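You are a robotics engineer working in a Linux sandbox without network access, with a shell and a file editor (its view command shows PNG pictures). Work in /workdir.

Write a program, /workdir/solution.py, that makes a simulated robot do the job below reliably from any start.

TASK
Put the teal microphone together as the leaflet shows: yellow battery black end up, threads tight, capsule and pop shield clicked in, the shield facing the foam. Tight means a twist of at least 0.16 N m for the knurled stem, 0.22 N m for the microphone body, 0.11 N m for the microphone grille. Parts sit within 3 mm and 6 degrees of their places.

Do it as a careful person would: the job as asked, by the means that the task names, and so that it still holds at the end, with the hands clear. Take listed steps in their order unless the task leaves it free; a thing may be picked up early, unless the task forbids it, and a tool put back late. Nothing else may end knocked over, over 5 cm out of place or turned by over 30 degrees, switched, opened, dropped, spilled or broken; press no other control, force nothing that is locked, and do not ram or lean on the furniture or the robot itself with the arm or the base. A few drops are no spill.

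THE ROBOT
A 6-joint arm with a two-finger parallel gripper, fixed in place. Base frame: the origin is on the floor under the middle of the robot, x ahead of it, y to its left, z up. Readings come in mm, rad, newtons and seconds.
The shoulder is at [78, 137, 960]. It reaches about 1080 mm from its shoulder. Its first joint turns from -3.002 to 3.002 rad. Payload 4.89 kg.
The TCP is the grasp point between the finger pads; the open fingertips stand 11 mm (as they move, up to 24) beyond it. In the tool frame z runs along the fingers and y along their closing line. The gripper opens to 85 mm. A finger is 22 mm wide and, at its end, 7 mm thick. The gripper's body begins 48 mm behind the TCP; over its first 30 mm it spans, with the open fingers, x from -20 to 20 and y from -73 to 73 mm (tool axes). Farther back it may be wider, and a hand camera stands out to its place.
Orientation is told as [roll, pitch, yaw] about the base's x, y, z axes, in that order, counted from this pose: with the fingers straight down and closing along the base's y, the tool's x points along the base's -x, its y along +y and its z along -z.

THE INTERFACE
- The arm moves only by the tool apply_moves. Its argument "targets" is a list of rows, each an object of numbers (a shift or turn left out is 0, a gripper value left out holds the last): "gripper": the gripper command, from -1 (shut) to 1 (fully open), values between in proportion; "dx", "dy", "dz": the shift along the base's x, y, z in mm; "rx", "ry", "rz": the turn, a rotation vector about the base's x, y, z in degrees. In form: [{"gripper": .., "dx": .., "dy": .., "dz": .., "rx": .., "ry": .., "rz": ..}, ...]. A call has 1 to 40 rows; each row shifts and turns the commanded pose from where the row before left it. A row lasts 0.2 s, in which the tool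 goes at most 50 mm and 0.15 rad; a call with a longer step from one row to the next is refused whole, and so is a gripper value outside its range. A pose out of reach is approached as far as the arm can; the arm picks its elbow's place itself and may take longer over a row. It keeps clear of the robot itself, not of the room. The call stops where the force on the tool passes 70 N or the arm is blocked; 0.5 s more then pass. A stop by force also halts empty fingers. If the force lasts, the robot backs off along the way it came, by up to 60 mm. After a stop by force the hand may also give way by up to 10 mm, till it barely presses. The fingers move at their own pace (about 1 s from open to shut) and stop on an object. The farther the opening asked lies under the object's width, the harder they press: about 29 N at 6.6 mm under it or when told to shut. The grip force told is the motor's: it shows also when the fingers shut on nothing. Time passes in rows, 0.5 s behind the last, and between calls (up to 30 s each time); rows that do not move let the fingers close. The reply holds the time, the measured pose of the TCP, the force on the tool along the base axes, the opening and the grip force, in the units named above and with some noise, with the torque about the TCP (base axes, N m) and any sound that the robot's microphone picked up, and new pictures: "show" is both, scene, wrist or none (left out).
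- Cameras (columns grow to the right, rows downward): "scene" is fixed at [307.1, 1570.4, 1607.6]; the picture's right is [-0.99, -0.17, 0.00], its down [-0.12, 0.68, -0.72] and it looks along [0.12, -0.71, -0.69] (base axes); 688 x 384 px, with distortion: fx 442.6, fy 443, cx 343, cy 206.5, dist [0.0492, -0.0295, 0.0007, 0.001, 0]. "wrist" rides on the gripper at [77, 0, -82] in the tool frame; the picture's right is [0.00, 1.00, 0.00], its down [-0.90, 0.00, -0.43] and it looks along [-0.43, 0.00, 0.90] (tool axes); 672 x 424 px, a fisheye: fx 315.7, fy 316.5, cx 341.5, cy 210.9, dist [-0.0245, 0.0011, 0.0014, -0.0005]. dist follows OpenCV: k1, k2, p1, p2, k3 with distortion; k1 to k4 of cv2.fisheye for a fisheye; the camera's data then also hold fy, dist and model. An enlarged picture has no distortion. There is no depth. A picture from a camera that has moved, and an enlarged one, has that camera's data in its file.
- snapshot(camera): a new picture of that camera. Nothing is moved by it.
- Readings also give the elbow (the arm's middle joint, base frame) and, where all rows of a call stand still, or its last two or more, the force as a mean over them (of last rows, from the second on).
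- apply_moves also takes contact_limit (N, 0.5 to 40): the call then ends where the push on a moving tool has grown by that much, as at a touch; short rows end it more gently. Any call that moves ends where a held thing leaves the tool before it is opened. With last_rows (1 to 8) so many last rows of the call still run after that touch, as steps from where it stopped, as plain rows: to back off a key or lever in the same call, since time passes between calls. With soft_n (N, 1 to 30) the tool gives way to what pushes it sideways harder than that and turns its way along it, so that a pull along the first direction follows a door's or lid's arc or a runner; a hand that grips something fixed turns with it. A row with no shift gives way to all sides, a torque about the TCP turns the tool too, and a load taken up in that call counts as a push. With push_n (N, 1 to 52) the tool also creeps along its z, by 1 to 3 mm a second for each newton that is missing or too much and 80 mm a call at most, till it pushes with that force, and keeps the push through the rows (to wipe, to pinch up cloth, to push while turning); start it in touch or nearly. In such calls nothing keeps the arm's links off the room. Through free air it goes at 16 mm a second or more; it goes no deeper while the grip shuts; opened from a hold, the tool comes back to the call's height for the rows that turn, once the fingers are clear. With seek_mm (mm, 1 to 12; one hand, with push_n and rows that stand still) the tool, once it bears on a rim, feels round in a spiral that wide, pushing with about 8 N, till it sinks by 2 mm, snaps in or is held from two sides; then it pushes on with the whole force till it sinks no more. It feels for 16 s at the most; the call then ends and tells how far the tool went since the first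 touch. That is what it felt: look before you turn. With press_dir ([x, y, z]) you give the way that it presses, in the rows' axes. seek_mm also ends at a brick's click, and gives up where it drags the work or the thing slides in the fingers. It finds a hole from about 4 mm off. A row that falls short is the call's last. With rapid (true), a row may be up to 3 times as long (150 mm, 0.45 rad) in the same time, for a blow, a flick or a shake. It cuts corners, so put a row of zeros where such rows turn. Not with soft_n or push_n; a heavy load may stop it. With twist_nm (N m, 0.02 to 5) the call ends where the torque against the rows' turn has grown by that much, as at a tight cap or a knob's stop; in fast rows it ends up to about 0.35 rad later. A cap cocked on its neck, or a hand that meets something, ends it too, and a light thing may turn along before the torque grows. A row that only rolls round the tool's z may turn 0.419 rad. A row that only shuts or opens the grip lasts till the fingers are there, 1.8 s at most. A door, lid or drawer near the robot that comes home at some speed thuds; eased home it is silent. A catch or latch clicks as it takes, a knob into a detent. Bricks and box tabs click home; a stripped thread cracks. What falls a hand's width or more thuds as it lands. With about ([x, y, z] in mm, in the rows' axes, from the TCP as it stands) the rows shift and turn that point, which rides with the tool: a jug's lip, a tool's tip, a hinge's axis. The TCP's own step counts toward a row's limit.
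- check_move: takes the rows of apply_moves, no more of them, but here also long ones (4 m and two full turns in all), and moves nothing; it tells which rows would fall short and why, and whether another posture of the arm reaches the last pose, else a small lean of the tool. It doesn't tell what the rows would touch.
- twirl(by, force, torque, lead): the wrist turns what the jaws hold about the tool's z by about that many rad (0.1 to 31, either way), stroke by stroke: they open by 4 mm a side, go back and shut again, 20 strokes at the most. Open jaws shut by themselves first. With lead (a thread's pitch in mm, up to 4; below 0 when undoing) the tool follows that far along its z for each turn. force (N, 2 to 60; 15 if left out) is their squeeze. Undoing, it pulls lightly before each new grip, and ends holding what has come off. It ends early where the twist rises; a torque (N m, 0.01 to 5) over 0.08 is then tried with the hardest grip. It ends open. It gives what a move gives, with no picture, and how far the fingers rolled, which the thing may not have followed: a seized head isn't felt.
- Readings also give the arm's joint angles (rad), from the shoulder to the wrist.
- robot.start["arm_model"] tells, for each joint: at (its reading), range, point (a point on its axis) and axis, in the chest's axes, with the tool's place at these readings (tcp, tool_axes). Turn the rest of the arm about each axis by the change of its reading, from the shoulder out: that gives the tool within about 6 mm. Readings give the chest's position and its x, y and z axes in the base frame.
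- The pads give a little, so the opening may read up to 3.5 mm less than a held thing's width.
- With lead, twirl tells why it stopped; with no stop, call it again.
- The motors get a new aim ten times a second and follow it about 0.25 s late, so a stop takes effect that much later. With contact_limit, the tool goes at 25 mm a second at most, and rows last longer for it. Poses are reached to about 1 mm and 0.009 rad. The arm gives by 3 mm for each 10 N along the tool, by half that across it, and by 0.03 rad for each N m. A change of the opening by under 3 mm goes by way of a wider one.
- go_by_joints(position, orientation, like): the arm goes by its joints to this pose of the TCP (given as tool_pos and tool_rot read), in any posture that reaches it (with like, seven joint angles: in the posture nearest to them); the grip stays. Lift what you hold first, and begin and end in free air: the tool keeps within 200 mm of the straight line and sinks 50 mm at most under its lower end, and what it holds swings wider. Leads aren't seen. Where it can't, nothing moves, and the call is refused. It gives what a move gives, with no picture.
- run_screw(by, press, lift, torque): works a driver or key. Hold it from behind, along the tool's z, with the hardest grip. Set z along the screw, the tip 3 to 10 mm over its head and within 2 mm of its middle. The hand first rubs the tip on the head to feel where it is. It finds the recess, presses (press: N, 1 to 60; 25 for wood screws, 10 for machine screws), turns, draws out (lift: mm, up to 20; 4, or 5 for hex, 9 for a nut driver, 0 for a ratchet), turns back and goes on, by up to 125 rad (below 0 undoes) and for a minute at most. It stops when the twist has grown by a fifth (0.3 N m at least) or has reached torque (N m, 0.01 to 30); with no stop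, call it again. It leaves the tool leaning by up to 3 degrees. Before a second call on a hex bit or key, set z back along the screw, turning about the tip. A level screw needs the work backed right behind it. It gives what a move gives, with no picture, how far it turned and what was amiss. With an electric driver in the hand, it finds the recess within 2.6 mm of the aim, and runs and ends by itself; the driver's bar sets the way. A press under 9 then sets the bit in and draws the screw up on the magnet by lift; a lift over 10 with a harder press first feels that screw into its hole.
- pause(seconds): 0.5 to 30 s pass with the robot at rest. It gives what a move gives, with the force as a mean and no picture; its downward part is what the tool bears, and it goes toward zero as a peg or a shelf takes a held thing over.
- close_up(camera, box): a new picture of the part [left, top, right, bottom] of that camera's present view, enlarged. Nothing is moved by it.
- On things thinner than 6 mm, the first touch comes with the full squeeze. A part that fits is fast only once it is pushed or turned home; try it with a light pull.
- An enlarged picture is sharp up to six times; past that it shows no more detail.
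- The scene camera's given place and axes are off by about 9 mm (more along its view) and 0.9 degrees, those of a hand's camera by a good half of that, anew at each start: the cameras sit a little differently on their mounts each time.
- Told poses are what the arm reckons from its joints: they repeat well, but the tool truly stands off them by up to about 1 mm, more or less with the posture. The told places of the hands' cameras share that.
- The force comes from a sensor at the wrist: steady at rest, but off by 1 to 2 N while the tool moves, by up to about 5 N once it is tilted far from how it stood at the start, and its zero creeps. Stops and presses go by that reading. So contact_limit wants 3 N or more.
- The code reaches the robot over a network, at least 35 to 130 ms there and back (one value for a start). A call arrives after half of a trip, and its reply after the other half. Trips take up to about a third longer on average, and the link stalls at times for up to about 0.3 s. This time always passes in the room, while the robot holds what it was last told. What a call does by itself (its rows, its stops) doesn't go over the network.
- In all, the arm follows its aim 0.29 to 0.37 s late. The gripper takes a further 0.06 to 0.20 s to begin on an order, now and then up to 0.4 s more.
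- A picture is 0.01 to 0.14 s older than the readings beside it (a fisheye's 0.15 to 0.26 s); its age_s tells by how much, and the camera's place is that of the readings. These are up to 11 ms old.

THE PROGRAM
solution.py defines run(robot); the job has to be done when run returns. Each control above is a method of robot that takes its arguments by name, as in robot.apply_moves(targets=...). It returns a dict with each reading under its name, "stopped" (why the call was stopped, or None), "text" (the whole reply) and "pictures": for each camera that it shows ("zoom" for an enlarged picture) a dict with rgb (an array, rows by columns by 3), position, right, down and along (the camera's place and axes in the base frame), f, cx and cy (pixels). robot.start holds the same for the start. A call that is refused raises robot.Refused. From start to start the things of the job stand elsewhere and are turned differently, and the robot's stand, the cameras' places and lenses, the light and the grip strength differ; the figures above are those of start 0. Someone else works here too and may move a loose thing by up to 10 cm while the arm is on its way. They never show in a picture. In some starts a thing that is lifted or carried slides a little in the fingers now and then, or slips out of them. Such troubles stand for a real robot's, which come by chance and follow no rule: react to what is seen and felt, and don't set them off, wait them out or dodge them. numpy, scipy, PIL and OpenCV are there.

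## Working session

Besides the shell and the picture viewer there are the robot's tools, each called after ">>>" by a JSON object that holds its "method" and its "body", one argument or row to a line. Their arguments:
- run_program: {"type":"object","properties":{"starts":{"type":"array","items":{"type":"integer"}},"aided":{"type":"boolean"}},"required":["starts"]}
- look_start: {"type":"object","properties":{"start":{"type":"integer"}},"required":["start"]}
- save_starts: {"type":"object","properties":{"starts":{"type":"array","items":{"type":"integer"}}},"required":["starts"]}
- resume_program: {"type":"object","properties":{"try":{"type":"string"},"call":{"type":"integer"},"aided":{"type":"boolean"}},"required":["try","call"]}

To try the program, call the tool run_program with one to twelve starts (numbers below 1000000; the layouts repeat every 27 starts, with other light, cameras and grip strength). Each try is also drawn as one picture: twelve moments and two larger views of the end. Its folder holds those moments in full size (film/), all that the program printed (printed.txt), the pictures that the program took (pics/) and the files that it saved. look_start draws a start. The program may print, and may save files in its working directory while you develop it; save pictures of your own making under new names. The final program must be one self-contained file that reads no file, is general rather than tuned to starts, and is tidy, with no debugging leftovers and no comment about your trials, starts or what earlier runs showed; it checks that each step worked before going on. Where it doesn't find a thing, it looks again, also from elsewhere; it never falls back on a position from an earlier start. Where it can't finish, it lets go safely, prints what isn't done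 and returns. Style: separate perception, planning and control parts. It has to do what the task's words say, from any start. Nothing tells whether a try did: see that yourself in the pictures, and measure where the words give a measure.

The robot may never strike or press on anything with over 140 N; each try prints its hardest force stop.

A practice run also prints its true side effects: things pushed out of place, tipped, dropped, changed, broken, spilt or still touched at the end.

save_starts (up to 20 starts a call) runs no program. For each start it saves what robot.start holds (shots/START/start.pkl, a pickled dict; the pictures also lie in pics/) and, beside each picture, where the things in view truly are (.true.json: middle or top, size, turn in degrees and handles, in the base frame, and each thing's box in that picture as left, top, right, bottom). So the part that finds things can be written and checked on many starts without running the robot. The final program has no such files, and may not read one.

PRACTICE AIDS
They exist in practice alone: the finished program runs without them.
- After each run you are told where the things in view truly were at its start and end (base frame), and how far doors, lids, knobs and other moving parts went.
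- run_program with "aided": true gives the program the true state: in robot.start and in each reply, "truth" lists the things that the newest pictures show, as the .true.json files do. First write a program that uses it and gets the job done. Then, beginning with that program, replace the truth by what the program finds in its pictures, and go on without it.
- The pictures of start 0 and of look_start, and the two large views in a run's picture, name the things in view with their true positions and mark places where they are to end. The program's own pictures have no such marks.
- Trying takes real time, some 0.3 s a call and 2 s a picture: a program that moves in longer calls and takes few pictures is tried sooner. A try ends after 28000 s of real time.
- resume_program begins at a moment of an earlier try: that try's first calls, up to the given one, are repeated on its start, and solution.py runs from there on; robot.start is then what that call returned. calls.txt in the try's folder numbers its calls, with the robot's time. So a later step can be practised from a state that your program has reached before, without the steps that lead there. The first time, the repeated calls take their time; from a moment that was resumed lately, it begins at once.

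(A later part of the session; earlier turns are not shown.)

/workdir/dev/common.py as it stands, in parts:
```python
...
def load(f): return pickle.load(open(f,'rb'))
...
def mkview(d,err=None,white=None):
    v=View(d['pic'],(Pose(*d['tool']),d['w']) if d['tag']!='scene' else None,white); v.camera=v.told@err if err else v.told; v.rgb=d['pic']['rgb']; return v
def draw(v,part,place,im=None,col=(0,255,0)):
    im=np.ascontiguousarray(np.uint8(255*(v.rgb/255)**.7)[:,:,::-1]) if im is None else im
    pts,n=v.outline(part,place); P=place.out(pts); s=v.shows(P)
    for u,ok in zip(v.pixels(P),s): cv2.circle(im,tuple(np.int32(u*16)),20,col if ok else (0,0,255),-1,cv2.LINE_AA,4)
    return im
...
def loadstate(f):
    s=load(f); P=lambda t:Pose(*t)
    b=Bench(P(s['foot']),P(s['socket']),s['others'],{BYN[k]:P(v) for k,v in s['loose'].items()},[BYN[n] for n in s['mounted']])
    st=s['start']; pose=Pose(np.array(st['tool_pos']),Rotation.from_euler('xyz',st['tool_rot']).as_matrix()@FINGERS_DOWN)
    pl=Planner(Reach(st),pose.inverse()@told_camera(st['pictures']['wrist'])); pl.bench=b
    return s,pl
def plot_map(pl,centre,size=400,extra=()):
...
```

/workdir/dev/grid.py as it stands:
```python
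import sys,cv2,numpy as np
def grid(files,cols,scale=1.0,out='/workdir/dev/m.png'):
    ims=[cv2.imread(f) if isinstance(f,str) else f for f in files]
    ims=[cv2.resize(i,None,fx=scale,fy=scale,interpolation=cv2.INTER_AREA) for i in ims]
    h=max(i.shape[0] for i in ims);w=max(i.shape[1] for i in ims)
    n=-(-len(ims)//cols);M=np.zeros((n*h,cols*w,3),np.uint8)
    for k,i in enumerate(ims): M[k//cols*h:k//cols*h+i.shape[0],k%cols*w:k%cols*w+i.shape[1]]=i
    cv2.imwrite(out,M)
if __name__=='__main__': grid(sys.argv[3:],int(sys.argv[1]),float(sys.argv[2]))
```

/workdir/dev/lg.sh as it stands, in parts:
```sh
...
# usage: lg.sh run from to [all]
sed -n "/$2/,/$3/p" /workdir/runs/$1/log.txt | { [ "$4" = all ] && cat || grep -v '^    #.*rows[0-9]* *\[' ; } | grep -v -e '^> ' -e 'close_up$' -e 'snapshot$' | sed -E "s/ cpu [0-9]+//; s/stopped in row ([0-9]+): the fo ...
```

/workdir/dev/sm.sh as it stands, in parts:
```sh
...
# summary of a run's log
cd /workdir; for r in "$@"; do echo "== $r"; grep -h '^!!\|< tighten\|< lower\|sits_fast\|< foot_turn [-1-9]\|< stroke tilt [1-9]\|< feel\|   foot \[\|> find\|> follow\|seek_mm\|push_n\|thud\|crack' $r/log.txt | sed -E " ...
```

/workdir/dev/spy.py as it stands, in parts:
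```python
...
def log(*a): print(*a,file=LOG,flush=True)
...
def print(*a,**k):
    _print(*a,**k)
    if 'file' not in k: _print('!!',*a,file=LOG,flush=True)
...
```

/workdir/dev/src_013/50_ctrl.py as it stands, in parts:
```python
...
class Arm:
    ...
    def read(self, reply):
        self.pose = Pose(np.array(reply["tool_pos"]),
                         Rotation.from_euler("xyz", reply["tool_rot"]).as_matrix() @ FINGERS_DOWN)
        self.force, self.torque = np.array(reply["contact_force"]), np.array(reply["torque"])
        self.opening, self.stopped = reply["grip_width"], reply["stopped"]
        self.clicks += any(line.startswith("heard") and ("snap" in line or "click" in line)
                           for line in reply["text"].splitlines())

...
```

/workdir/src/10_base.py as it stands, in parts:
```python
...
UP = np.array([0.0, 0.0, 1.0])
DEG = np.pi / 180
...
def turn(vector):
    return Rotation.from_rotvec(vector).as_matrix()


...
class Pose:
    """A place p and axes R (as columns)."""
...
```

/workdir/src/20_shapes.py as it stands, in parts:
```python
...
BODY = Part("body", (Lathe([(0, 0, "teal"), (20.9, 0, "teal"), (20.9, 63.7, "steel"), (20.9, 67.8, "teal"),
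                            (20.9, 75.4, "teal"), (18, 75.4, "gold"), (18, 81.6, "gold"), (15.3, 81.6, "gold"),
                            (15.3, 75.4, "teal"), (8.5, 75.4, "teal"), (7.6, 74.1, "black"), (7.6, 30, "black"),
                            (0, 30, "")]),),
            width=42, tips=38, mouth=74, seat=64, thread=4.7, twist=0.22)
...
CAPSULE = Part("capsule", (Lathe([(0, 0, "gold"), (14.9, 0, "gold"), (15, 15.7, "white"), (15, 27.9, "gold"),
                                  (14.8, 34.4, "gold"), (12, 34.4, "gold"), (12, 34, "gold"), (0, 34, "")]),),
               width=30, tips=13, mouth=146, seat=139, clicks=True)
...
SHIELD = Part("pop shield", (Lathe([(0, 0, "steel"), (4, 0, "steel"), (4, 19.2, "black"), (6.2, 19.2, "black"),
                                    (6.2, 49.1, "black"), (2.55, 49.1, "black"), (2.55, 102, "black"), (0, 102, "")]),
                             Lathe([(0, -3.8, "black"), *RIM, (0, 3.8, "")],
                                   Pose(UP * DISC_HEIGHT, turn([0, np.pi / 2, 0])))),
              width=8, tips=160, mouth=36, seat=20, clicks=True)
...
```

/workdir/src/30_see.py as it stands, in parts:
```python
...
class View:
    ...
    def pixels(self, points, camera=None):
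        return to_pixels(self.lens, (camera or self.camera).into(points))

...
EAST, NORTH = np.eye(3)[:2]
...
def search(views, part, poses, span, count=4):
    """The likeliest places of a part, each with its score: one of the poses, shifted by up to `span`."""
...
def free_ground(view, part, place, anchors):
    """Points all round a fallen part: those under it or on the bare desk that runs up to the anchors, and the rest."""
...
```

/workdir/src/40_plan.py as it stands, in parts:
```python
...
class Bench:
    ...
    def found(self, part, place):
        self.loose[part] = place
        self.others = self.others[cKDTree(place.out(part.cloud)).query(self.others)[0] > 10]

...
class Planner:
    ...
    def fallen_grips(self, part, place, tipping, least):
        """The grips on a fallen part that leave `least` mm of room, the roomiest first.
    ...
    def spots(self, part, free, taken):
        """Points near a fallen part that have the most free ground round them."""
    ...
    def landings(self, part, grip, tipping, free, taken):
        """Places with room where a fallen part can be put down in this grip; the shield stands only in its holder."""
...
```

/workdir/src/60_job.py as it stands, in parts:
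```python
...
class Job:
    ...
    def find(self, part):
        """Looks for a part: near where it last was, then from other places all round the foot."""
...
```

>>> {"method": "run_program", "body": {
  "starts": [6,9,10,11],
  "aided": true
}}

```text
start 6: the program ran to its end; ended at 917 s after 499 calls; force stops 0; side effects: none; picture: runs/014_start6/film.png
truly, at the start (base frame, mm): round microphone foot middle [618.0, 620.0, 778.0], turned 27.0 degrees; shock mount middle [772.0, 540.0, 771.0], turned 17.0 degrees; yellow battery middle [528.0, 510.0, 785.0], turned 79.0 degrees; foam cover middle [428.0, 766.0, 789.0], turned -39.0 degrees; knurled stem middle [471.0, 641.0, 787.0], turned -138.0 degrees; microphone body middle [355.0, 716.0, 801.0], turned 47.0 degrees; microphone capsule middle [723.0, 488.0, 777.0], turned 128.0 degrees; microphone grille middle [486.0, 714.0, 785.0], turned 122.0 degrees; pop shield middle [763.0, 394.0, 855.0], turned 57.0 degrees
truly, at the end (base frame, mm): round microphone foot middle [618.0, 620.0, 778.0], turned 27.0 degrees; shock mount middle [776.0, 534.0, 771.0], turned 28.0 degrees; yellow battery middle [569.0, 479.0, 785.0], turned 10.0 degrees; foam cover middle [426.0, 779.0, 789.0], turned -22.0 degrees; knurled stem middle [468.0, 642.0, 787.0], turned -135.0 degrees; microphone body middle [329.0, 705.0, 801.0], turned 37.0 degrees; microphone capsule middle [698.0, 568.0, 777.0], turned -65.0 degrees; microphone grille middle [479.0, 675.0, 785.0], turned -143.0 degrees; pop shield middle [762.0, 400.0, 854.0], turned 18.0 degrees; usb stick middle [750.0, 693.0, 764.0], turned -25.0 degrees; wooden parts holder middle [745.0, 375.0, 770.0], turned -33.0 degrees
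truly, parts that move: racing game case lid turns from 0 (shut) to 115 (open) degrees: 115 at the start, 115 to 115 on the way, 115 at the end; puzzle game case lid turns from 0 (shut) to 115 (open) degrees: 108 at the start, 108 to 108 on the way, 108 at the end
knurled stem: it slipped out of the fingers
shock mount: it slipped out of the fingers
body: it slipped out of the fingers
battery: it slipped out of the fingers
battery: there is no room to stand it up
battery: there is no room to stand it up
battery: there is no room to stand it up
battery: there is no room to stand it up
FAILED battery
capsule: it slipped out of the fingers
capsule: there is no room to stand it up
capsule: there is no room to stand it up
capsule: there is no room to stand it up
capsule: there is no room to stand it up
FAILED capsule
grille: it slipped out of the fingers
grille: there is no room to stand it up
grille: there is no room to stand it up
grille: there is no room to stand it up
grille: there is no room to stand it up
FAILED grille
foam cover: it slipped out of the fingers
pop shield: it slipped out of the fingers
The microphone is assembled.
clock 917 calls 499 cpu 311 rss 567

start 9: the program ran to its end; ended at 1207 s after 592 calls; force stops 0; side effects: mk stem on the floor; picture: runs/014_start9/film.png
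truly, at the start (base frame, mm): round microphone foot middle [503.0, 672.0, 778.0], turned 46.0 degrees; shock mount middle [539.0, 513.0, 771.0], turned 79.0 degrees; yellow battery middle [457.0, 559.0, 785.0], turned -13.0 degrees; foam cover middle [337.0, 799.0, 789.0], turned 126.0 degrees; knurled stem middle [366.0, 599.0, 787.0], turned 111.0 degrees; microphone body middle [393.0, 752.0, 801.0], turned -126.0 degrees; microphone capsule middle [606.0, 398.0, 777.0], turned 130.0 degrees; microphone grille middle [342.0, 699.0, 785.0], turned 125.0 degrees; pop shield middle [703.0, 475.0, 855.0], turned 75.0 degrees
truly, at the end (base frame, mm): round microphone foot middle [503.0, 672.0, 778.0], turned 46.0 degrees; shock mount middle [557.0, 529.0, 771.0], turned 57.0 degrees; yellow battery middle [456.0, 531.0, 785.0], turned -180.0 degrees; foam cover middle [345.0, 793.0, 789.0], turned 123.0 degrees; knurled stem middle [291.0, 461.0, 13.0], turned 150.0 degrees; microphone body middle [408.0, 743.0, 801.0], turned -127.0 degrees; microphone capsule middle [601.0, 401.0, 777.0], turned 124.0 degrees; microphone grille middle [335.0, 714.0, 785.0], turned 122.0 degrees; pop shield middle [719.0, 447.0, 784.0], turned -44.0 degrees; usb stick middle [643.0, 728.0, 764.0], turned -25.0 degrees
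truly, parts that move: racing game case lid turns from 0 (shut) to 115 (open) degrees: 115 at the start, 115 to 115 on the way, 115 at the end; puzzle game case lid turns from 0 (shut) to 115 (open) degrees: 108 at the start, 108 to 108 on the way, 108 at the end
knurled stem: it slipped out of the fingers
knurled stem: there is no room to stand it up
knurled stem: there is no room to stand it up
knurled stem: there is no room to stand it up
knurled stem: there is no room to stand it up
FAILED knurled stem
shock mount: it slipped out of the fingers
body: it slipped out of the fingers
battery: it slipped out of the fingers
capsule: it slipped out of the fingers
grille: it slipped out of the fingers
foam cover: it slipped out of the fingers
pop shield: it slipped out of the fingers
pop shield: the fingers did not close on it
pop shield: the fingers did not close on it
pop shield: the fingers did not close on it
pop shield: the fingers did not close on it
FAILED pop shield
The microphone is assembled.
clock 1207 calls 592 cpu 524 rss 506

start 10: the program ran to its end; ended at 964 s after 532 calls; force stops 0; side effects: marker was pushed out of place; picture: runs/014_start10/film.png
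truly, at the start (base frame, mm): round microphone foot middle [380.0, 616.0, 778.0], turned -121.0 degrees; shock mount middle [499.0, 533.0, 771.0], turned 8.0 degrees; yellow battery middle [510.0, 686.0, 785.0], turned -47.0 degrees; foam cover middle [391.0, 843.0, 789.0], turned 53.0 degrees; knurled stem middle [463.0, 807.0, 787.0], turned -57.0 degrees; microphone body middle [323.0, 752.0, 801.0], turned 151.0 degrees; microphone capsule middle [556.0, 587.0, 777.0], turned -26.0 degrees; microphone grille middle [559.0, 724.0, 785.0], turned 25.0 degrees; pop shield middle [675.0, 560.0, 855.0], turned 79.0 degrees
truly, at the end (base frame, mm): round microphone foot middle [380.0, 616.0, 778.0], turned -121.0 degrees; shock mount middle [500.0, 530.0, 771.0], turned 1.0 degrees; yellow battery middle [417.0, 748.0, 785.0], turned 37.0 degrees; foam cover middle [371.0, 853.0, 789.0], turned 30.0 degrees; knurled stem middle [474.0, 822.0, 787.0], turned -76.0 degrees; microphone body middle [316.0, 847.0, 782.0], turned 179.0 degrees; microphone capsule middle [566.0, 604.0, 777.0], turned -34.0 degrees; microphone grille middle [506.0, 683.0, 785.0], turned -153.0 degrees; pop shield middle [721.0, 627.0, 772.0], turned 52.0 degrees
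truly, parts that move: racing game case lid turns from 0 (shut) to 115 (open) degrees: 115 at the start, 115 to 115 on the way, 115 at the end; puzzle game case lid turns from 0 (shut) to 115 (open) degrees: 108 at the start, 108 to 108 on the way, 108 at the end
knurled stem: it slipped out of the fingers
shock mount: it slipped out of the fingers
body: it slipped out of the fingers
body: there is no room to stand it up
body: there is no room to stand it up
body: there is no room to stand it up
body: there is no room to stand it up
FAILED body
battery: it slipped out of the fingers
capsule: it slipped out of the fingers
grille: it slipped out of the fingers
foam cover: it slipped out of the fingers
pop shield: it slipped out of the fingers
pop shield: the fingers did not close on it
pop shield: the fingers did not close on it
pop shield: the fingers did not close on it
pop shield: the fingers did not close on it
FAILED pop shield
The microphone is assembled.
clock 964 calls 532 cpu 365 rss 569

start 11: the program ran to its end; ended at 1864 s after 999 calls; force stops 0; side effects: mk stem on the floor; mk body on the floor; mk grille on the floor; picture: runs/014_start11/film.png
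truly, at the start (base frame, mm): round microphone foot middle [519.0, 791.0, 778.0], turned -133.0 degrees; shock mount middle [650.0, 709.0, 771.0], turned -49.0 degrees; yellow battery middle [645.0, 633.0, 785.0], turned -173.0 degrees; foam cover middle [384.0, 868.0, 789.0], turned 33.0 degrees; knurled stem middle [610.0, 501.0, 787.0], turned -113.0 degrees; microphone body middle [539.0, 623.0, 801.0], turned 118.0 degrees; microphone capsule middle [617.0, 564.0, 777.0], turned 53.0 degrees; microphone grille middle [428.0, 703.0, 785.0], turned -32.0 degrees; pop shield middle [733.0, 551.0, 855.0], turned 50.0 degrees
truly, at the end (base frame, mm): round microphone foot middle [525.0, 737.0, 778.0], turned -134.0 degrees; shock mount middle [651.0, 710.0, 771.0], turned -40.0 degrees; yellow battery middle [668.0, 624.0, 785.0], turned 166.0 degrees; foam cover middle [390.0, 893.0, 789.0], turned 17.0 degrees; knurled stem middle [388.0, 222.0, 13.0], turned -37.0 degrees; microphone body middle [480.0, 387.0, 21.0], turned 101.0 degrees; microphone capsule middle [665.0, 553.0, 777.0], turned 58.0 degrees; microphone grille middle [235.0, 621.0, 21.0], turned -142.0 degrees; pop shield middle [782.0, 578.0, 766.0], turned 141.0 degrees; usb stick middle [679.0, 834.0, 764.0], turned -25.0 degrees; wooden parts holder middle [714.0, 534.0, 770.0], turned -40.0 degrees
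truly, parts that move: racing game case lid turns from 0 (shut) to 115 (open) degrees: 115 at the start, 115 to 115 on the way, 115 at the end
looking round: the foot does not show where it was
knurled stem: it slipped out of the fingers
knurled stem: it is nowhere to be seen
knurled stem: it is nowhere to be seen
knurled stem: it is nowhere to be seen
knurled stem: it is nowhere to be seen
FAILED knurled stem
shock mount: it slipped out of the fingers
body: it slipped out of the fingers
body: it is nowhere to be seen
body: it is nowhere to be seen
body: it is nowhere to be seen
body: it is nowhere to be seen
FAILED body
battery: it slipped out of the fingers
capsule: it slipped out of the fingers
grille: it slipped out of the fingers
grille: it is nowhere to be seen
grille: it is nowhere to be seen
grille: it is nowhere to be seen
grille: it is nowhere to be seen
FAILED grille
foam cover: it slipped out of the fingers
pop shield: it slipped out of the fingers
pop shield: there is no room to stand it up
pop shield: there is no room to stand it up
pop shield: there is no room to stand it up
pop shield: there is no room to stand it up
FAILED pop shield
The microphone is assembled.
clock 1864 calls 999 cpu 956 rss 587
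```

```bash
cd /workdir; for s in 6 9 10 11; do echo "=== $s"; grep -h '^ACC\|^RECOV\|^< find\|^< righting\|FAILED' runs/014_start$s/log.txt | sed -E "s/'name.*'centre'//; s/'size.*'yaw'//; s/'foot_top.*\]//; s/  +/ /g; s/'//g" | cut -c1-170; done
```

```text
=== 6
ACCIDENT knurled stem tilt 38 up 3
< find ([466.3 642.8 760.2] lean 0.0 err [-0.7 -0.2 0.1] tilt 0, {: [467.0, 643.0, 787.0], : -136.0, tilt: 0, }) cpu 24
RECOVERED knurled stem
ACCIDENT shock mount tilt 26 up 8
< find ([775.2 534.9 760.2] lean 0.0 err [-0.8 -0.1 0.2] tilt 0, {: [776.0, 535.0, 771.0], : 28.0, tilt: 0, }) cpu 19
RECOVERED shock mount
ACCIDENT body tilt 32 up 3
< find ([328.3 705. 760.2] lean 0.0 err [-0.7 0. -0. ] tilt 0, {: [329.0, 705.0, 801.0], : 37.0, tilt: 0, }) cpu 1
RECOVERED body
ACCIDENT battery tilt 27 up 15
< find ([527.5 516.6 764.7] lean 90.8 err [-0.4 0.4 -2.7] tilt 90, {: [516.0, 538.0, 767.0], : 29.0, tilt: 90, }) cpu 6
< righting tilt 0 w 14/32 room 29 goal [546. 480. 768.] lean 91 cpu 0
< find ([545.7 479.8 767.3] lean 90.0 err [-1. 0. 0.3] tilt 90, {: [552.0, 504.0, 767.0], : -12.0, tilt: 90, }) cpu 6
< righting tilt 45 w 14/32 room 17 goal [570. 480. 760.] lean 0 cpu 0
< find ([753.1 352. 767.3] lean 90.2 err [ 197.6 -106.2 -17.8] tilt 0, {: [569.0, 479.0, 785.0], : 10.0, tilt: 0, }) cpu 5
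!! FAILED battery
ACCIDENT capsule tilt 19 up 22
< find ([696.9 568.4 794.6] lean 180.0 err [-1.1 0.4 0.4] tilt 180, {: [698.0, 568.0, 777.0], : -65.0, tilt: 180, }) cpu 6
!! FAILED capsule
ACCIDENT grille tilt -37 up 4
< find ([ 326.8 1033.2 781. ] lean 90.2 err [-138. 337.6 -4.1] tilt 180, {: [479.0, 675.0, 785.0], : -143.0, tilt: 180, }) cpu 50
!! FAILED grille
ACCIDENT foam cover tilt 17 up 1
< find ([424.2 779.7 760.2] lean 0.0 err [-0.8 -0.3 0.1] tilt 0, {: [425.0, 780.0, 789.0], : -22.0, tilt: 0, }) cpu 3
RECOVERED foam cover
ACCIDENT pop shield tilt -0 up 8
< find ([674.6 499.4 770.5] lean 92.1 err [-0.8 -0.7 1.2] tilt 91, {: [761.0, 472.0, 766.0], : 146.0, tilt: 91, }) cpu 24
< righting tilt 0 w 5/23 room 11 goal [835. 418. 770.] lean 92 cpu 0
< find ([835.4 416.9 765.7] lean 90.5 err [-0.2 -0.6 -1.1] tilt 91, {: [861.0, 331.0, 766.0], : 100.0, tilt: 91, }) cpu 11
< righting tilt 55 w 5/23 room 13 goal [759. 395. 765.] lean 0 cpu 0
< find ([761.3 398.3 763. ] lean 2.4 err [ 0.3 1.5 -1. ] tilt 5, {: [763.0, 400.0, 854.0], : 30.0, tilt: 5, }) cpu 12
< find ([760.3 397.1 762.9] lean 3.3 err [ 0.2 1.4 -1.1] tilt 5, {: [763.0, 400.0, 854.0], : 30.0, tilt: 5, }) cpu 12
RECOVERED pop shield
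=== 9
ACCIDENT knurled stem tilt -35 up 5
< find ([768.2 606.5 772.2] lean 90.3 err [455.7 161.6 759.1] tilt 90, {: [291.0, 461.0, 13.0], : 150.0, tilt: 90, }) cpu 43
!! FAILED knurled stem
ACCIDENT shock mount tilt 37 up 19
< find ([556.8 528.7 759.7] lean 0.0 err [-0.2 0.7 -0.3] tilt 0, {: [557.0, 528.0, 771.0], : 57.0, tilt: 0, }) cpu 17
RECOVERED shock mount
ACCIDENT body tilt 25 up 23
< find ([408.1 743.4 759.7] lean 0.0 err [ 0.1 0.4 -0.5] tilt 0, {: [408.0, 743.0, 801.0], : -127.0, tilt: 0, }) cpu 2
RECOVERED body
ACCIDENT battery tilt 35 up 10
< find ([456.1 555.7 767.6] lean 90.1 err [0.5 0.4 0.5] tilt 90, {: [433.0, 545.0, 767.0], : -66.0, tilt: 90, }) cpu 4
< righting tilt 55 w 14/32 room 13 goal [456. 532. 760.] lean 0 cpu 0
< find ([455.5 530.7 759.7] lean 0.0 err [ 0.5 -0.3 -0.5] tilt 0, {: [455.0, 531.0, 785.0], : -180.0, tilt: 0, }) cpu 15
RECOVERED battery
ACCIDENT capsule tilt 32 up 14
< find ([601.2 401. 759.7] lean 0.0 err [ 0.2 -0. -0.1] tilt 0, {: [601.0, 401.0, 777.0], : 124.0, tilt: 0, }) cpu 5
RECOVERED capsule
ACCIDENT grille tilt 26 up 0
< find ([335.4 713.7 759.7] lean 0.0 err [-0.6 -0.3 -0.3] tilt 0, {: [336.0, 714.0, 785.0], : 122.0, tilt: 0, }) cpu 12
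RECOVERED grille
ACCIDENT foam cover tilt 32 up 15
< find ([344.4 793.4 759.7] lean 0.0 err [-0.6 0.4 -0.4] tilt 0, {: [345.0, 793.0, 789.0], : 123.0, tilt: 0, }) cpu 2
RECOVERED foam cover
ACCIDENT pop shield tilt 0 up 24
< find ([345.6 560. 764.4] lean 1.0 err [-374.4 114.2 70.6] tilt 103, {: [719.0, 447.0, 784.0], : -44.0, tilt: 103, }) cpu 125
< find ([369.7 540.2 764.5] lean 0.5 err [-348.5 93. 70.6] tilt 103, {: [719.0, 447.0, 784.0], : -44.0, tilt: 103, }) cpu 14
< find ([304.9 605. 764.3] lean 0.9 err [-412.9 158.9 70.4] tilt 103, {: [719.0, 447.0, 784.0], : -44.0, tilt: 103, }) cpu 15
< find ([219. 691.3 765.1] lean 0.1 err [-500.2 244.4 71.2] tilt 103, {: [719.0, 447.0, 784.0], : -44.0, tilt: 103, }) cpu 13
< find ([155.2 754. 763.8] lean 1.9 err [-565.3 309.5 69.9] tilt 103, {: [719.0, 447.0, 784.0], : -44.0, tilt: 103, }) cpu 15
< find ([171.1 714.5 764.5] lean 0.5 err [-548.5 267.3 70.6] tilt 103, {: [719.0, 447.0, 784.0], : -44.0, tilt: 103, }) cpu 17
< find ([190. 704.7 764.4] lean 1.0 err [-528. 256.5 70.6] tilt 103, {: [719.0, 447.0, 784.0], : -44.0, tilt: 103, }) cpu 21
< find ([210.9 683.9 763.8] lean 0.5 err [-507.3 237.1 70. ] tilt 103, {: [719.0, 447.0, 784.0], : -44.0, tilt: 103, }) cpu 20
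< find ([225.4 677.4 764.2] lean 2.4 err [-490.3 228.6 70.3] tilt 103, {: [719.0, 447.0, 784.0], : -44.0, tilt: 103, }) cpu 18
< find ([265.8 644.3 764.3] lean 2.7 err [-456.3 200.1 70.4] tilt 103, {: [719.0, 447.0, 784.0], : -44.0, tilt: 103, }) cpu 18
< find ([180.7 728.5 764.7] lean 0.7 err [-537.2 281. 70.8] tilt 103, {: [719.0, 447.0, 784.0], : -44.0, tilt: 103, }) cpu 18
!! FAILED pop shield
=== 10
ACCIDENT knurled stem tilt -27 up 0
< find ([474.8 821.4 760.3] lean 0.0 err [0.8 0.4 0.2] tilt 0, {: [474.0, 821.0, 787.0], : -77.0, tilt: 0, }) cpu 19
RECOVERED knurled stem
ACCIDENT shock mount tilt -16 up 1
< find ([500.9 530.3 760.3] lean 0.0 err [0.9 0.3 0.3] tilt 0, {: [500.0, 530.0, 771.0], : 0.0, tilt: 0, }) cpu 13
RECOVERED shock mount
ACCIDENT body tilt -16 up 21
< find ([315.8 806.5 782.1] lean 88.7 err [0.5 0.2 1. ] tilt 88, {: [316.0, 847.0, 782.0], : 179.0, tilt: 88, }) cpu 7
!! FAILED body
ACCIDENT battery tilt 32 up 13
< find ([520. 681.5 766.4] lean 89.1 err [ 1.1 -0.1 -0.2] tilt 90, {: [539.0, 667.0, 767.0], : -126.0, tilt: 90, }) cpu 6
< righting tilt 0 w 50/68 room 22 goal [479. 748. 767.] lean 89 cpu 1
< find ([478.4 748.1 766.2] lean 89.7 err [ 0.5 -0.1 -0.6] tilt 90, {: [483.0, 724.0, 767.0], : -168.0, tilt: 90, }) cpu 6
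< righting tilt 55 w 14/32 room 11 goal [418. 748. 760.] lean 0 cpu 0
< find ([417.7 747.7 760.3] lean 0.0 err [ 0.7 -0.3 0.1] tilt 0, {: [417.0, 748.0, 785.0], : 37.0, tilt: 0, }) cpu 5
RECOVERED battery
ACCIDENT capsule tilt -33 up 2
< find ([566.4 604.2 760.3] lean 0.0 err [0.4 0.2 0.5] tilt 0, {: [566.0, 604.0, 777.0], : -34.0, tilt: 0, }) cpu 7
RECOVERED capsule
ACCIDENT grille tilt -21 up 5
< find ([508.5 686.1 760.3] lean 0.0 err [3.5 3.1 0.3] tilt 180, {: [505.0, 683.0, 785.0], : -153.0, tilt: 180, }) cpu 8
RECOVERED grille
ACCIDENT foam cover tilt 25 up 4
< find ([371.2 852.6 760.3] lean 0.0 err [ 0.2 -0.4 0.3] tilt 0, {: [371.0, 853.0, 789.0], : 30.0, tilt: 0, }) cpu 2
RECOVERED foam cover
ACCIDENT pop shield tilt -0 up 21
< find ([181.8 706.2 764.6] lean 0.8 err [-540.4 79.4 82.7] tilt 85, {: [721.0, 627.0, 772.0], : 52.0, tilt: 85, }) cpu 69
< find ([180. 692.8 764.9] lean 0.9 err [-539.7 66.3 83. ] tilt 85, {: [721.0, 627.0, 772.0], : 52.0, tilt: 85, }) cpu 46
< find ([206.9 686.7 765.2] lean 0.6 err [-514.7 60.4 83.4] tilt 85, {: [721.0, 627.0, 772.0], : 52.0, tilt: 85, }) cpu 9
< find ([225.9 683.8 765.6] lean 3.3 err [-492. 52.7 83.6] tilt 85, {: [721.0, 627.0, 772.0], : 52.0, tilt: 85, }) cpu 11
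< find ([234.3 675.6 765.4] lean 1.6 err [-485. 46.8 83.5] tilt 85, {: [721.0, 627.0, 772.0], : 52.0, tilt: 85, }) cpu 13
< find ([246. 663.9 765. ] lean 0.3 err [-474.8 37.4 83.2] tilt 85, {: [721.0, 627.0, 772.0], : 52.0, tilt: 85, }) cpu 10
!! FAILED pop shield
=== 11
ACCIDENT knurled stem tilt -35 up 15
!! FAILED knurled stem
ACCIDENT shock mount tilt -20 up 9
< find ([651. 711.5 759.8] lean 0.0 err [ 0. 0.5 -0.2] tilt 0, {: [651.0, 711.0, 771.0], : -40.0, tilt: 0, }) cpu 9
RECOVERED shock mount
ACCIDENT body tilt 20 up 7
!! FAILED body
ACCIDENT battery tilt -19 up 17
< find ([658.4 630.2 766.8] lean 89.1 err [-0.6 0.9 0.2] tilt 90, {: [683.0, 623.0, 767.0], : 75.0, tilt: 90, }) cpu 3
< righting tilt 18 w 14/32 room 14 goal [614. 611. 767.] lean 89 cpu 1
< find ([613.6 611.7 766.5] lean 90.1 err [-0.3 0.8 -0.6] tilt 90, {: [598.0, 630.0, 767.0], : -140.0, tilt: 90, }) cpu 4
< righting tilt 45 w 14/32 room 17 goal [668. 624. 760.] lean 0 cpu 0
< find ([667.9 624.4 759.8] lean 0.0 err [-0.1 1.4 -0.4] tilt 0, {: [668.0, 623.0, 785.0], : 166.0, tilt: 0, }) cpu 4
RECOVERED battery
ACCIDENT capsule tilt 30 up 21
< find ([664.1 554.7 759.8] lean 0.0 err [ 0.1 0.7 -0. ] tilt 0, {: [664.0, 554.0, 777.0], : 58.0, tilt: 0, }) cpu 5
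RECOVERED capsule
ACCIDENT grille tilt -37 up 23
!! FAILED grille
ACCIDENT foam cover tilt -30 up 16
< find ([388.8 892.3 759.8] lean 0.0 err [-1.2 -0.7 -0.3] tilt 0, {: [390.0, 893.0, 789.0], : 16.0, tilt: 0, }) cpu 1
RECOVERED foam cover
ACCIDENT pop shield tilt -0 up 7
< find ([721.4 645.6 767.6] lean 91.6 err [ 0.3 1.1 -0.8] tilt 91, {: [782.0, 578.0, 766.0], : 141.0, tilt: 91, }) cpu 12
!! FAILED pop shield
```

```bash
cd /workdir; cat > dev/t_ex.py <<'E'
import re,glob,sys
# list of examine calls with results
for r in sys.argv[1:]:
    L=open(f'/workdir/runs/{r}/log.txt').read().split('\n'); print('==',r); last=None; q=[]; seen=0
    for l in L:
        if l.startswith('====='): seen=0
        m=re.match(r'\s+#(\d+) close_up',l)
        if m: last=m.group(1); q=[]
        if l.startswith('  ? '): q.append(l[4:])
        if l.startswith('< examine') and '[(' in l:
            seen+=1
            if seen<7: print(last,' | '.join(q),re.sub(r"\s+",' ',re.sub(r"\[[^\[\]]*\] lean",'lean',l[l.index('[('):].replace("'",''))).split('cpu')[0])
E
python3 dev/t_ex.py 014_start6 014_start9 014_start10 014_start11 | sed -E 's/knurled |shock |pop | cover//g; s/share /s/g; s/colour /c/g' | cut -c1-200
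```

```text
== 014_start6
67 stem s0.96 c0.95 ev 0.62 [(1.44 0, lean 0.0 err [-0.7 -0.2 0.1] tilt 0)]) 
109 mount s0.94 c0.85 ev 0.72 [(1.37 0, lean 0.0 err [-0.8 -0.1 0.2] tilt 0)]) 
112 mount s0.72 c0.00 ev 0.00 | mount s0.69 c1.00 ev 0.22 [(1.19 57, lean 87.1 err [ 61.5 -156.9 17.9] tilt 0)]) 
114 mount s0.71 c0.79 ev 0.63 [(1.11 0, lean 180.0 err [-1.7 -0.7 0.2] tilt 0)]) 
152 body s0.92 c0.79 ev 0.66 [(1.32 0, lean 0.0 err [-0.7 0. -0. ] tilt 0)]) 
190 battery s0.99 c0.95 ev 0.77 | battery s0.90 c0.48 ev 0.33 [(1.47 119, lean 90.8 err [-0.4 0.4 -2.7] tilt 90), (1.14 -61, lean 89.7 err [ 0. -0.5 -2.2] tilt 90)]) 
214 battery s0.97 c0.93 ev 0.79 | battery s0.88 c0.45 ev 0.31 [(1.43 78, lean 90.0 err [-1. 0. 0.3] tilt 90), (1.11 -102, lean 90.0 err [-1.2 -0.7 -1.5] tilt 90)]) 
215 battery s0.66 c1.00 ev 0.43 [(1.16 57, lean 89.9 err [ 214.2 -133.8 -0.4] tilt 90)]) 
238 battery s0.76 c1.00 ev 0.39 [(1.26 57, lean 90.2 err [ 197.6 -106.2 -17.8] tilt 0)]) 
240 battery s0.66 c0.60 ev 0.25 | battery s0.68 c0.60 ev 0.15 [(0.96 -123, lean 90.3 err [ 141.3 -111.7 -18. ] tilt 0), (0.98 57, lean 90.1 err [ 141.4 -111.1 -17.6] tilt 0)]) 
278 capsule s0.67 c0.54 ev 0.23 [(0.95 146, lean 91.5 err [ 16.7 -214.6 -1.9] tilt 180)]) 
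281 capsule s0.96 c0.69 ev 0.63 [(1.30 0, lean 180.0 err [-1.1 0.4 0.4] tilt 180)]) 
338 grille s0.71 c0.83 ev 0.48 [(1.13 -55, lean 90.2 err [-138. 337.6 -4.1] tilt 180)]) 
376 foam s0.98 c1.00 ev 0.92 [(1.48 0, lean 0.0 err [-0.8 -0.3 0.1] tilt 0)]) 
416 shield s0.89 c0.98 ev 0.78 [(1.38 -18, lean 92.3 err [-1. -0.8 1.9] tilt 91)]) 
417 shield s0.90 c0.98 ev 0.78 [(1.39 -18, lean 92.1 err [-0.8 -0.7 1.2] tilt 91)]) 
439 shield s0.74 c0.74 ev 0.37 [(1.11 173, lean 1.1 err [-164.8 -50.2 88.4] tilt 91)]) 
440 shield s0.70 c0.67 ev 0.35 [(1.04 -58, lean 2.9 err [-231.6 16.5 88.4] tilt 91)]) 
441 shield s0.74 c0.68 ev 0.25 [(1.09 -52, lean 1.3 err [-104.4 -111.8 88.5] tilt 91)]) 
444 shield s0.93 c0.99 ev 0.80 [(1.43 -74, lean 90.5 err [-0.2 -0.6 -1.1] tilt 91)]) 
== 014_start9
77 stem s0.69 c0.86 ev 0.44 [(1.12 143, lean 90.3 err [455.7 161.6 759.1] tilt 90)]) 
113 mount s0.95 c0.99 ev 0.80 [(1.44 0, lean 0.0 err [-0.2 0.7 -0.3] tilt 0)]) 
115 mount s0.97 c0.99 ev 0.85 [(1.47 0, lean 180.0 err [-0.3 0.7 -0.3] tilt 0)]) 
152 body s0.94 c0.74 ev 0.63 [(1.31 0, lean 0.0 err [ 0.1 0.4 -0.5] tilt 0)]) 
190 battery s0.97 c0.76 ev 0.57 | battery s0.86 c0.34 ev 0.22 [(1.35 -156, lean 90.1 err [0.5 0.4 0.5] tilt 90), (1.03 24, lean 90.0 err [1.5 0.9 0.9] tilt 90)]) 
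222 battery s0.96 c0.71 ev 0.65 [(1.31 0, lean 0.0 err [ 0.5 -0.3 -0.5] tilt 0)]) 
225 battery s0.71 c0.65 ev 0.20 | battery s0.66 c0.58 ev 0.19 [(1.03 77, lean 90.0 err [240.7 -73.3 -18.8] tilt 0), (0.96 -102, lean 90.0 err [240.5 -74.2 -18.3] tilt 0)]) 
263 capsule s1.00 c1.00 ev 0.91 [(1.50 0, lean 0.0 err [ 0.2 -0. -0.1] tilt 0)]) 
266 capsule s0.82 c0.51 ev 0.34 | capsule s0.75 c0.54 ev 0.30 [(1.07 165, lean 93.6 err [72.3 20.6 -2.4] tilt 0), (1.02 -15, lean 86.6 err [72.2 20.6 -2. ] tilt 0)]) 
267 capsule s0.98 c1.00 ev 0.94 [(1.48 0, lean 180.0 err [ 0.1 0. -0.1] tilt 0)]) 
306 grille s0.95 c0.78 ev 0.50 [(1.34 0, lean 0.0 err [-0.6 -0.3 -0.3] tilt 0)]) 
346 foam s0.94 c0.99 ev 0.83 [(1.43 0, lean 0.0 err [-0.6 0.4 -0.4] tilt 0)]) 
432 shield s0.71 c0.63 ev 0.15 [(1.02 129, lean 1.0 err [-374.4 114.2 70.6] tilt 103)]) 
444 shield s0.80 c0.64 ev 0.27 [(1.12 63, lean 0.3 err [-418.3 162.2 70.6] tilt 103)]) 
445 shield s0.76 c0.77 ev 0.29 [(1.15 -18, lean 0.5 err [-348.5 93. 70.6] tilt 103)]) 
465 shield s0.76 c0.65 ev 0.32 [(1.09 35, lean 0.9 err [-412.9 158.9 70.4] tilt 103)]) 
466 shield s0.69 c0.69 ev 0.31 [(1.04 29, lean 1.0 err [-294.6 41.4 70.8] tilt 103)]) 
477 shield s0.69 c0.62 ev 0.15 [(1.01 154, lean 0.1 err [-500.2 244.4 71.2] tilt 103)]) 
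== 014_start10
67 stem s0.93 c0.99 ev 0.65 [(1.43 0, lean 0.0 err [0.8 0.4 0.2] tilt 0)]) 
107 mount s0.93 c0.99 ev 0.85 [(1.42 0, lean 0.0 err [0.9 0.3 0.3] tilt 0)]) 
108 mount s0.83 c1.00 ev 0.41 | mount s0.82 c1.00 ev 0.37 [(1.33 -100, lean 91.7 err [250.6 42.1 18.2] tilt 0), (1.32 80, lean 88.2 err [250.7 42.3 18. ] tilt 0)]) 
109 mount s1.00 c0.99 ev 0.91 [(1.50 0, lean 180.0 err [0.9 0.3 0.3] tilt 0)]) 
147 body s0.90 c0.99 ev 0.85 [(1.40 89, lean 88.7 err [0.5 0.2 1. ] tilt 88)]) 
185 battery s0.96 c0.89 ev 0.74 | battery s0.88 c0.43 ev 0.30 [(1.40 -36, lean 89.1 err [ 1.1 -0.1 -0.2] tilt 90), (1.10 144, lean 91.0 err [0.1 0.4 0.1] tilt 90)]) 
210 battery s0.97 c0.96 ev 0.73 | battery s0.91 c0.47 ev 0.32 [(1.45 -78, lean 89.7 err [ 0.5 -0.1 -0.6] tilt 90), (1.15 102, lean 89.6 err [ 0.2 0.8 -0.3] tilt 90)]) 
234 battery s0.99 c1.00 ev 0.92 [(1.49 0, lean 0.0 err [ 0.7 -0.3 0.1] tilt 0)]) 
275 capsule s1.00 c1.00 ev 0.92 [(1.50 0, lean 0.0 err [0.4 0.2 0.5] tilt 0)]) 
280 capsule s0.89 c1.00 ev 0.87 [(1.39 0, lean 180.0 err [ 0.3 -0. 0.5] tilt 0)]) 
319 grille s0.74 c0.61 ev 0.27 [(1.04 0, lean 0.0 err [3.5 3.1 0.3] tilt 180)]) 
358 foam s0.96 c1.00 ev 0.87 [(1.46 0, lean 0.0 err [ 0.2 -0.4 0.3] tilt 0)]) 
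414 shield s0.72 c0.79 ev 0.19 [(1.12 171, lean 0.8 err [-540.4 79.4 82.7] tilt 85)]) 
415 shield s0.67 c0.82 ev 0.24 [(1.08 180, lean 1.6 err [-477. 13.5 83. ] tilt 85)]) 
445 shield s0.67 c0.84 ev 0.13 [(1.09 23, lean 0.9 err [-539.7 66.3 83. ] tilt 85)]) 
446 shield s0.65 c0.81 ev 0.16 [(1.06 -166, lean 1.2 err [-477.8 14.3 82.8] tilt 85)]) 
475 shield s0.68 c0.80 ev 0.26 [(1.08 129, lean 0.6 err [-514.7 60.4 83.4] tilt 85)]) 
487 shield s0.86 c0.83 ev 0.39 [(1.28 -52, lean 3.3 err [-492. 52.7 83.6] tilt 85)]) 
== 014_start11
409 mount s0.94 c0.80 ev 0.68 [(1.34 0, lean 0.0 err [ 0. 0.5 -0.2] tilt 0)]) 
412 mount s0.72 c0.79 ev 0.62 [(1.11 0, lean 180.0 err [-0.7 -0.4 -0.2] tilt 0)]) 
555 battery s0.96 c1.00 ev 0.86 | battery s0.83 c0.46 ev 0.31 [(1.46 -15, lean 89.1 err [-0.6 0.9 0.2] tilt 90), (1.06 166, lean 88.5 err [-1.3 1.3 -0.4] tilt 90)]) 
579 battery s0.99 c1.00 ev 0.84 | battery s0.83 c0.45 ev 0.31 [(1.49 130, lean 90.1 err [-0.3 0.8 -0.6] tilt 90), (1.06 -50, lean 89.9 err [ 0.5 0.5 -2.1] tilt 90)]) 
603 battery s0.99 c1.00 ev 0.91 [(1.49 0, lean 0.0 err [-0.1 1.4 -0.4] tilt 0)]) 
605 battery s0.66 c0.65 ev 0.16 [(0.98 50, lean 89.7 err [ 15.2 -92.8 -18.1] tilt 0)]) 
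606 battery s0.66 c0.59 ev 0.24 [(0.95 -129, lean 90.2 err [ 41.7 -118.4 -17.9] tilt 0)]) 
644 capsule s0.99 c1.00 ev 0.90 [(1.49 0, lean 0.0 err [ 0.1 0.7 -0. ] tilt 0)]) 
646 capsule s0.70 c0.54 ev 0.20 [(0.97 140, lean 91.9 err [ 15.5 -39.2 -2.4] tilt 0)]) 
649 capsule s0.87 c1.00 ev 0.82 [(1.37 0, lean 180.0 err [-0.2 0.5 -0. ] tilt 0)]) 
940 foam s0.95 c1.00 ev 0.87 [(1.45 0, lean 0.0 err [-1.2 -0.7 -0.3] tilt 0)]) 
977 shield s0.81 c0.60 ev 0.29 [(1.11 -25, lean 1.1 err [-251.6 -56.5 88.4] tilt 91)]) 
978 shield s0.79 c0.55 ev 0.24 [(1.06 -2, lean 0.6 err [-154.3 -153.1 88.8] tilt 91)]) 
980 shield s0.84 c1.00 ev 0.78 | shield s0.75 c0.96 ev 0.57 [(1.34 -48, lean 91.5 err [ 0.4 1.2 -1.1] tilt 91), (1.23 142, lean 88.5 err [ 73.6 -67.6 -2.9] tilt 91)]) 
981 shield s0.77 c0.96 ev 0.53 | shield s0.88 c1.00 ev 0.76 [(1.25 141, lean 88.3 err [ 73.1 -68.2 -2.9] tilt 91), (1.38 -48, lean 91.4 err [ 0.4 1.3 -1. ] tilt 91)]) 
982 shield s0.73 c0.96 ev 0.60 | shield s0.93 c1.00 ev 0.81 [(1.21 134, lean 88.5 err [ 68.9 -72.8 -2.9] tilt 91), (1.43 -48, lean 91.6 err [ 0.3 1.1 -0.8] tilt 91)]) 
```

```bash
cd /workdir; grep -n -A7 '^< find' runs/014_start6/log.txt | grep -B1 -A7 'lean 180' | head -9 | cut -c1-120; grep -A5 '^< find.*lean 88.7' runs/014_start10/log.txt | cut -c1-100; grep -A5 '^< find.*lean 91.6' runs/014_start11/log.txt | cut -c1-100
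cat > dev/t_fall2.py <<'E'
exec(open('/workdir/dev/common.py').read())
import re
ims=[]
for run,part,key,p,lean,yaw in (('014_start6',CAPSULE,'lean 180.0 err',(696.9,568.4,794.6),180,0),('014_start10',BODY,'lean 88.7',(315.8,806.5,782.1),88.7,89),('014_start11',SHIELD,'lean 91.6',(721.4,645.6,767.6),91.6,-48)):
    R=f'/workdir/runs/{run}/'; s,pl=loadstate(R+'state_%s.pkl'%part.name.split()[-1]); b=pl.bench; b.homes=dict(b.loose)
    L=open(R+'log.txt').read(); i=re.search('< find[^\n]*'+key,L).start(); n=int(re.search(r'#(\d+) snapshot',L[i:]).group(1))
    d=load(R+'p%03d.pkl'%n); v=mkview(d,Pose(*d['err']),d['white'])
    place=Pose(np.array(p),turn(UP*yaw*DEG)@turn(NORTH*lean*DEG)); b.found(part,place)
    free,taken=free_ground(v,part,place,[b.foot.p]+[h.p for h in b.homes.values()])
    im=draw(v,part,place)
    for u in v.pixels(free): cv2.circle(im,tuple(np.int32(u)),0,(0,200,0),-1)
    for u in v.pixels(np.array(pl.spots(part,free,taken))): cv2.circle(im,tuple(np.int32(u)),3,(0,0,255),-1)
    ims.append(im); ims.append(cv2.resize(plot_map(pl,place.p,300),(424,424),interpolation=cv2.INTER_AREA))
    for tip,least in ((True,4),(False,1)):
        G=pl.fallen_grips(part,place,tip,least); print(run,tip,len(G),[len(list(pl.landings(part,g,tip,free,taken))) for g in G[:2]])
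cv2.imwrite('/tmp/a.png',np.vstack([np.hstack(ims[i:i+2]) for i in (0,2,4)]))
E
OMP_NUM_THREADS=1 python3 dev/t_fall2.py
```

```text
--
535:< find ('[696.9 568.4 794.6] lean 180.0 err [-1.1  0.4  0.4] tilt 180', {'name': 'microphone capsule', 'centre': [69
536-    #283 t507 rows5  g85 [630.4, 508.8, 1096.6] yaw41.7 F [0.4, -0.5, 0.5] tz -0.01 w 84.9 0.0  
537-    #284 snapshot
538-> righting capsule #284
539-!! capsule: there is no room to stand it up
540-> free_hand #284
541-    #285 t509 rows1  g85 [630.5, 508.7, 1096.5] yaw41.7 F [0.9, -0.2, 0.7] tz 0.0 w 84.9 0.0  
542-    #286 t510 rows3   [630.5, 508.8, 1096.5] yaw41.7 F [0.5, -0.1, 0.8] tz 0.01 w 84.9 0.0  
< find ('[315.8 806.5 782.1] lean 88.7 err [0.5 0.2 1. ] tilt 88', {'name': 'microphone body', 'cent
    #150 t294 rows3  g85 [294.1, 735.7, 1096.6] yaw72.4 F [0.4, -1.1, -0.3] tz -0.01 w 85.1 0.0  
    #151 snapshot
> righting body #151
!! body: there is no room to stand it up
> free_hand #151
< find ('[721.4 645.6 767.6] lean 91.6 err [ 0.3  1.1 -0.8] tilt 91', {'name': 'pop shield', 'centre
    #983 t1847 rows3  g85 [605.2, 531.5, 1096.4] yaw44.3 F [0.6, -0.7, -0.3] tz 0.01 w 85.1 0.1  
    #984 snapshot
> righting pop shield #984
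!! pop shield: there is no room to stand it up
> free_hand #984
014_start6 True 0 []
014_start6 False 24 [333, 309]
014_start10 True 0 []
014_start10 False 0 []
014_start11 True 0 []
014_start11 False 0 []
```

View /tmp/a.png

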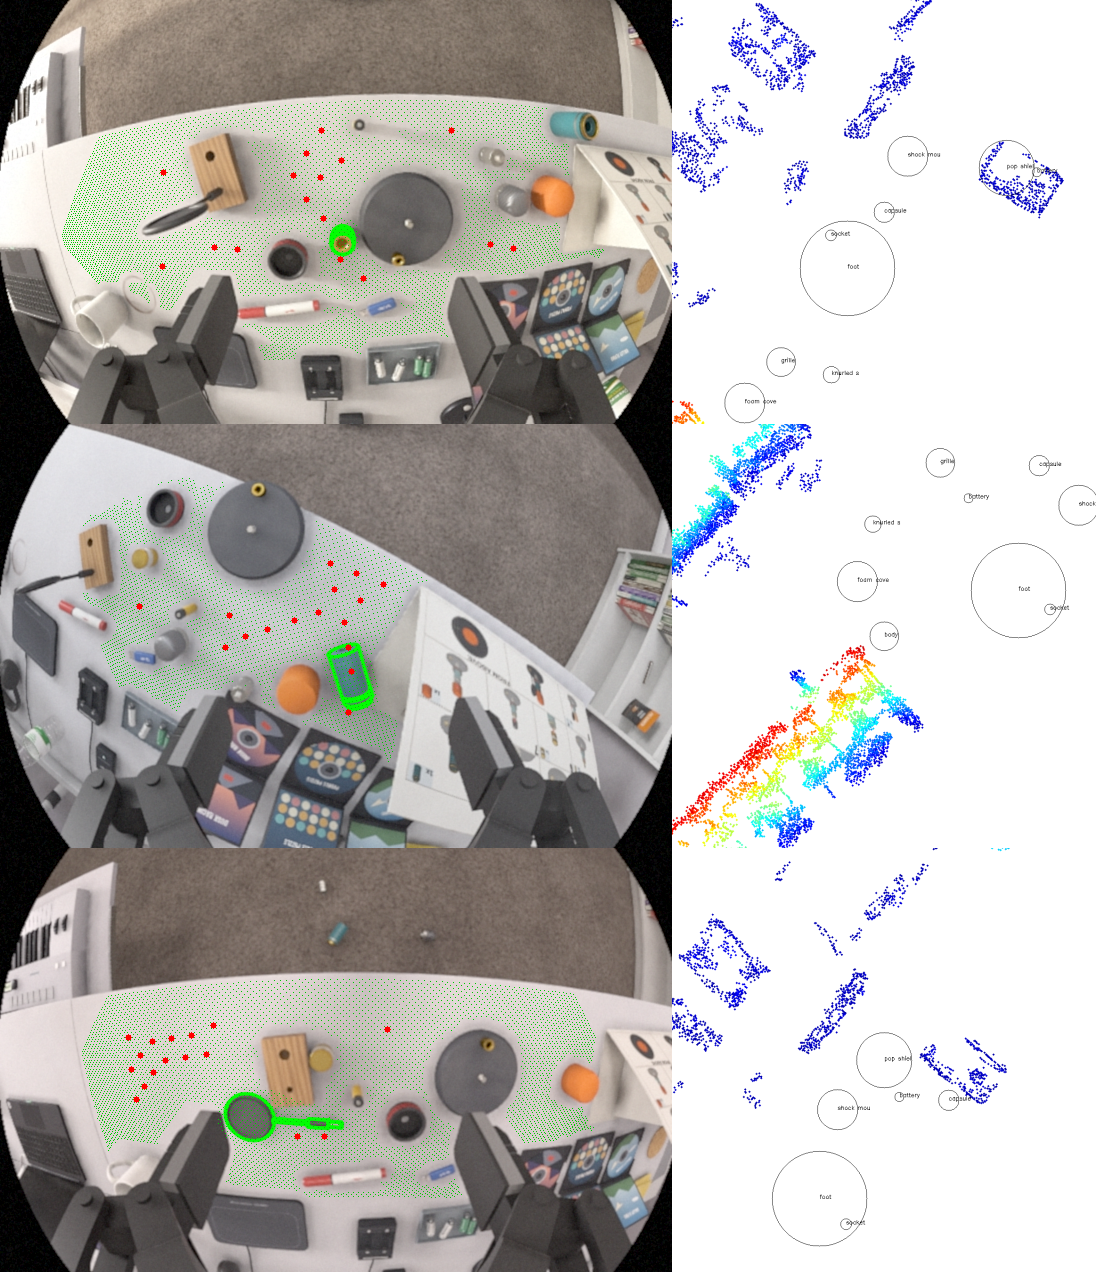

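```bash
cd /workdir; cat > dev/t_a.py <<'E'
exec(open('/workdir/dev/common.py').read())
ims=[]
for f in ['014_start6/p281','014_start10/p319','014_start10/p147','014_start6/p417']:
    d=load(f'/workdir/runs/{f}.pkl'); ims.append(np.uint8(255*(d['pic']['rgb'][:,:,::-1]/255)**.8))
    v=mkview(d,Pose(*d['err']),d['white']); print(f,v.camera.p.round(),v.lens['f'])
for f in ['014_start10/p322','014_start10/p323','014_start10/p324','014_start10/p325','014_start10/p326','014_start10/p327']:
    if os.path.exists(f'/workdir/runs/{f}.pkl'):
        d=load(f'/workdir/runs/{f}.pkl')
        if d['tag']=='close_up': ims.append(d['pic']['rgb'][:,:,::-1]); print(f)
montage(ims,3,0.6,'/tmp/a.png')
E
OMP_NUM_THREADS=1 python3 dev/t_a.py
```

```text
014_start6/p281 [ 629.  420. 1188.] 2506.8
014_start10/p319 [ 455.  571. 1185.] 2506.8
014_start10/p147 [ 298.  664. 1186.] 2506.8
014_start6/p417 [ 645.  379. 1188.] 1242.1
014_start10/p325
```

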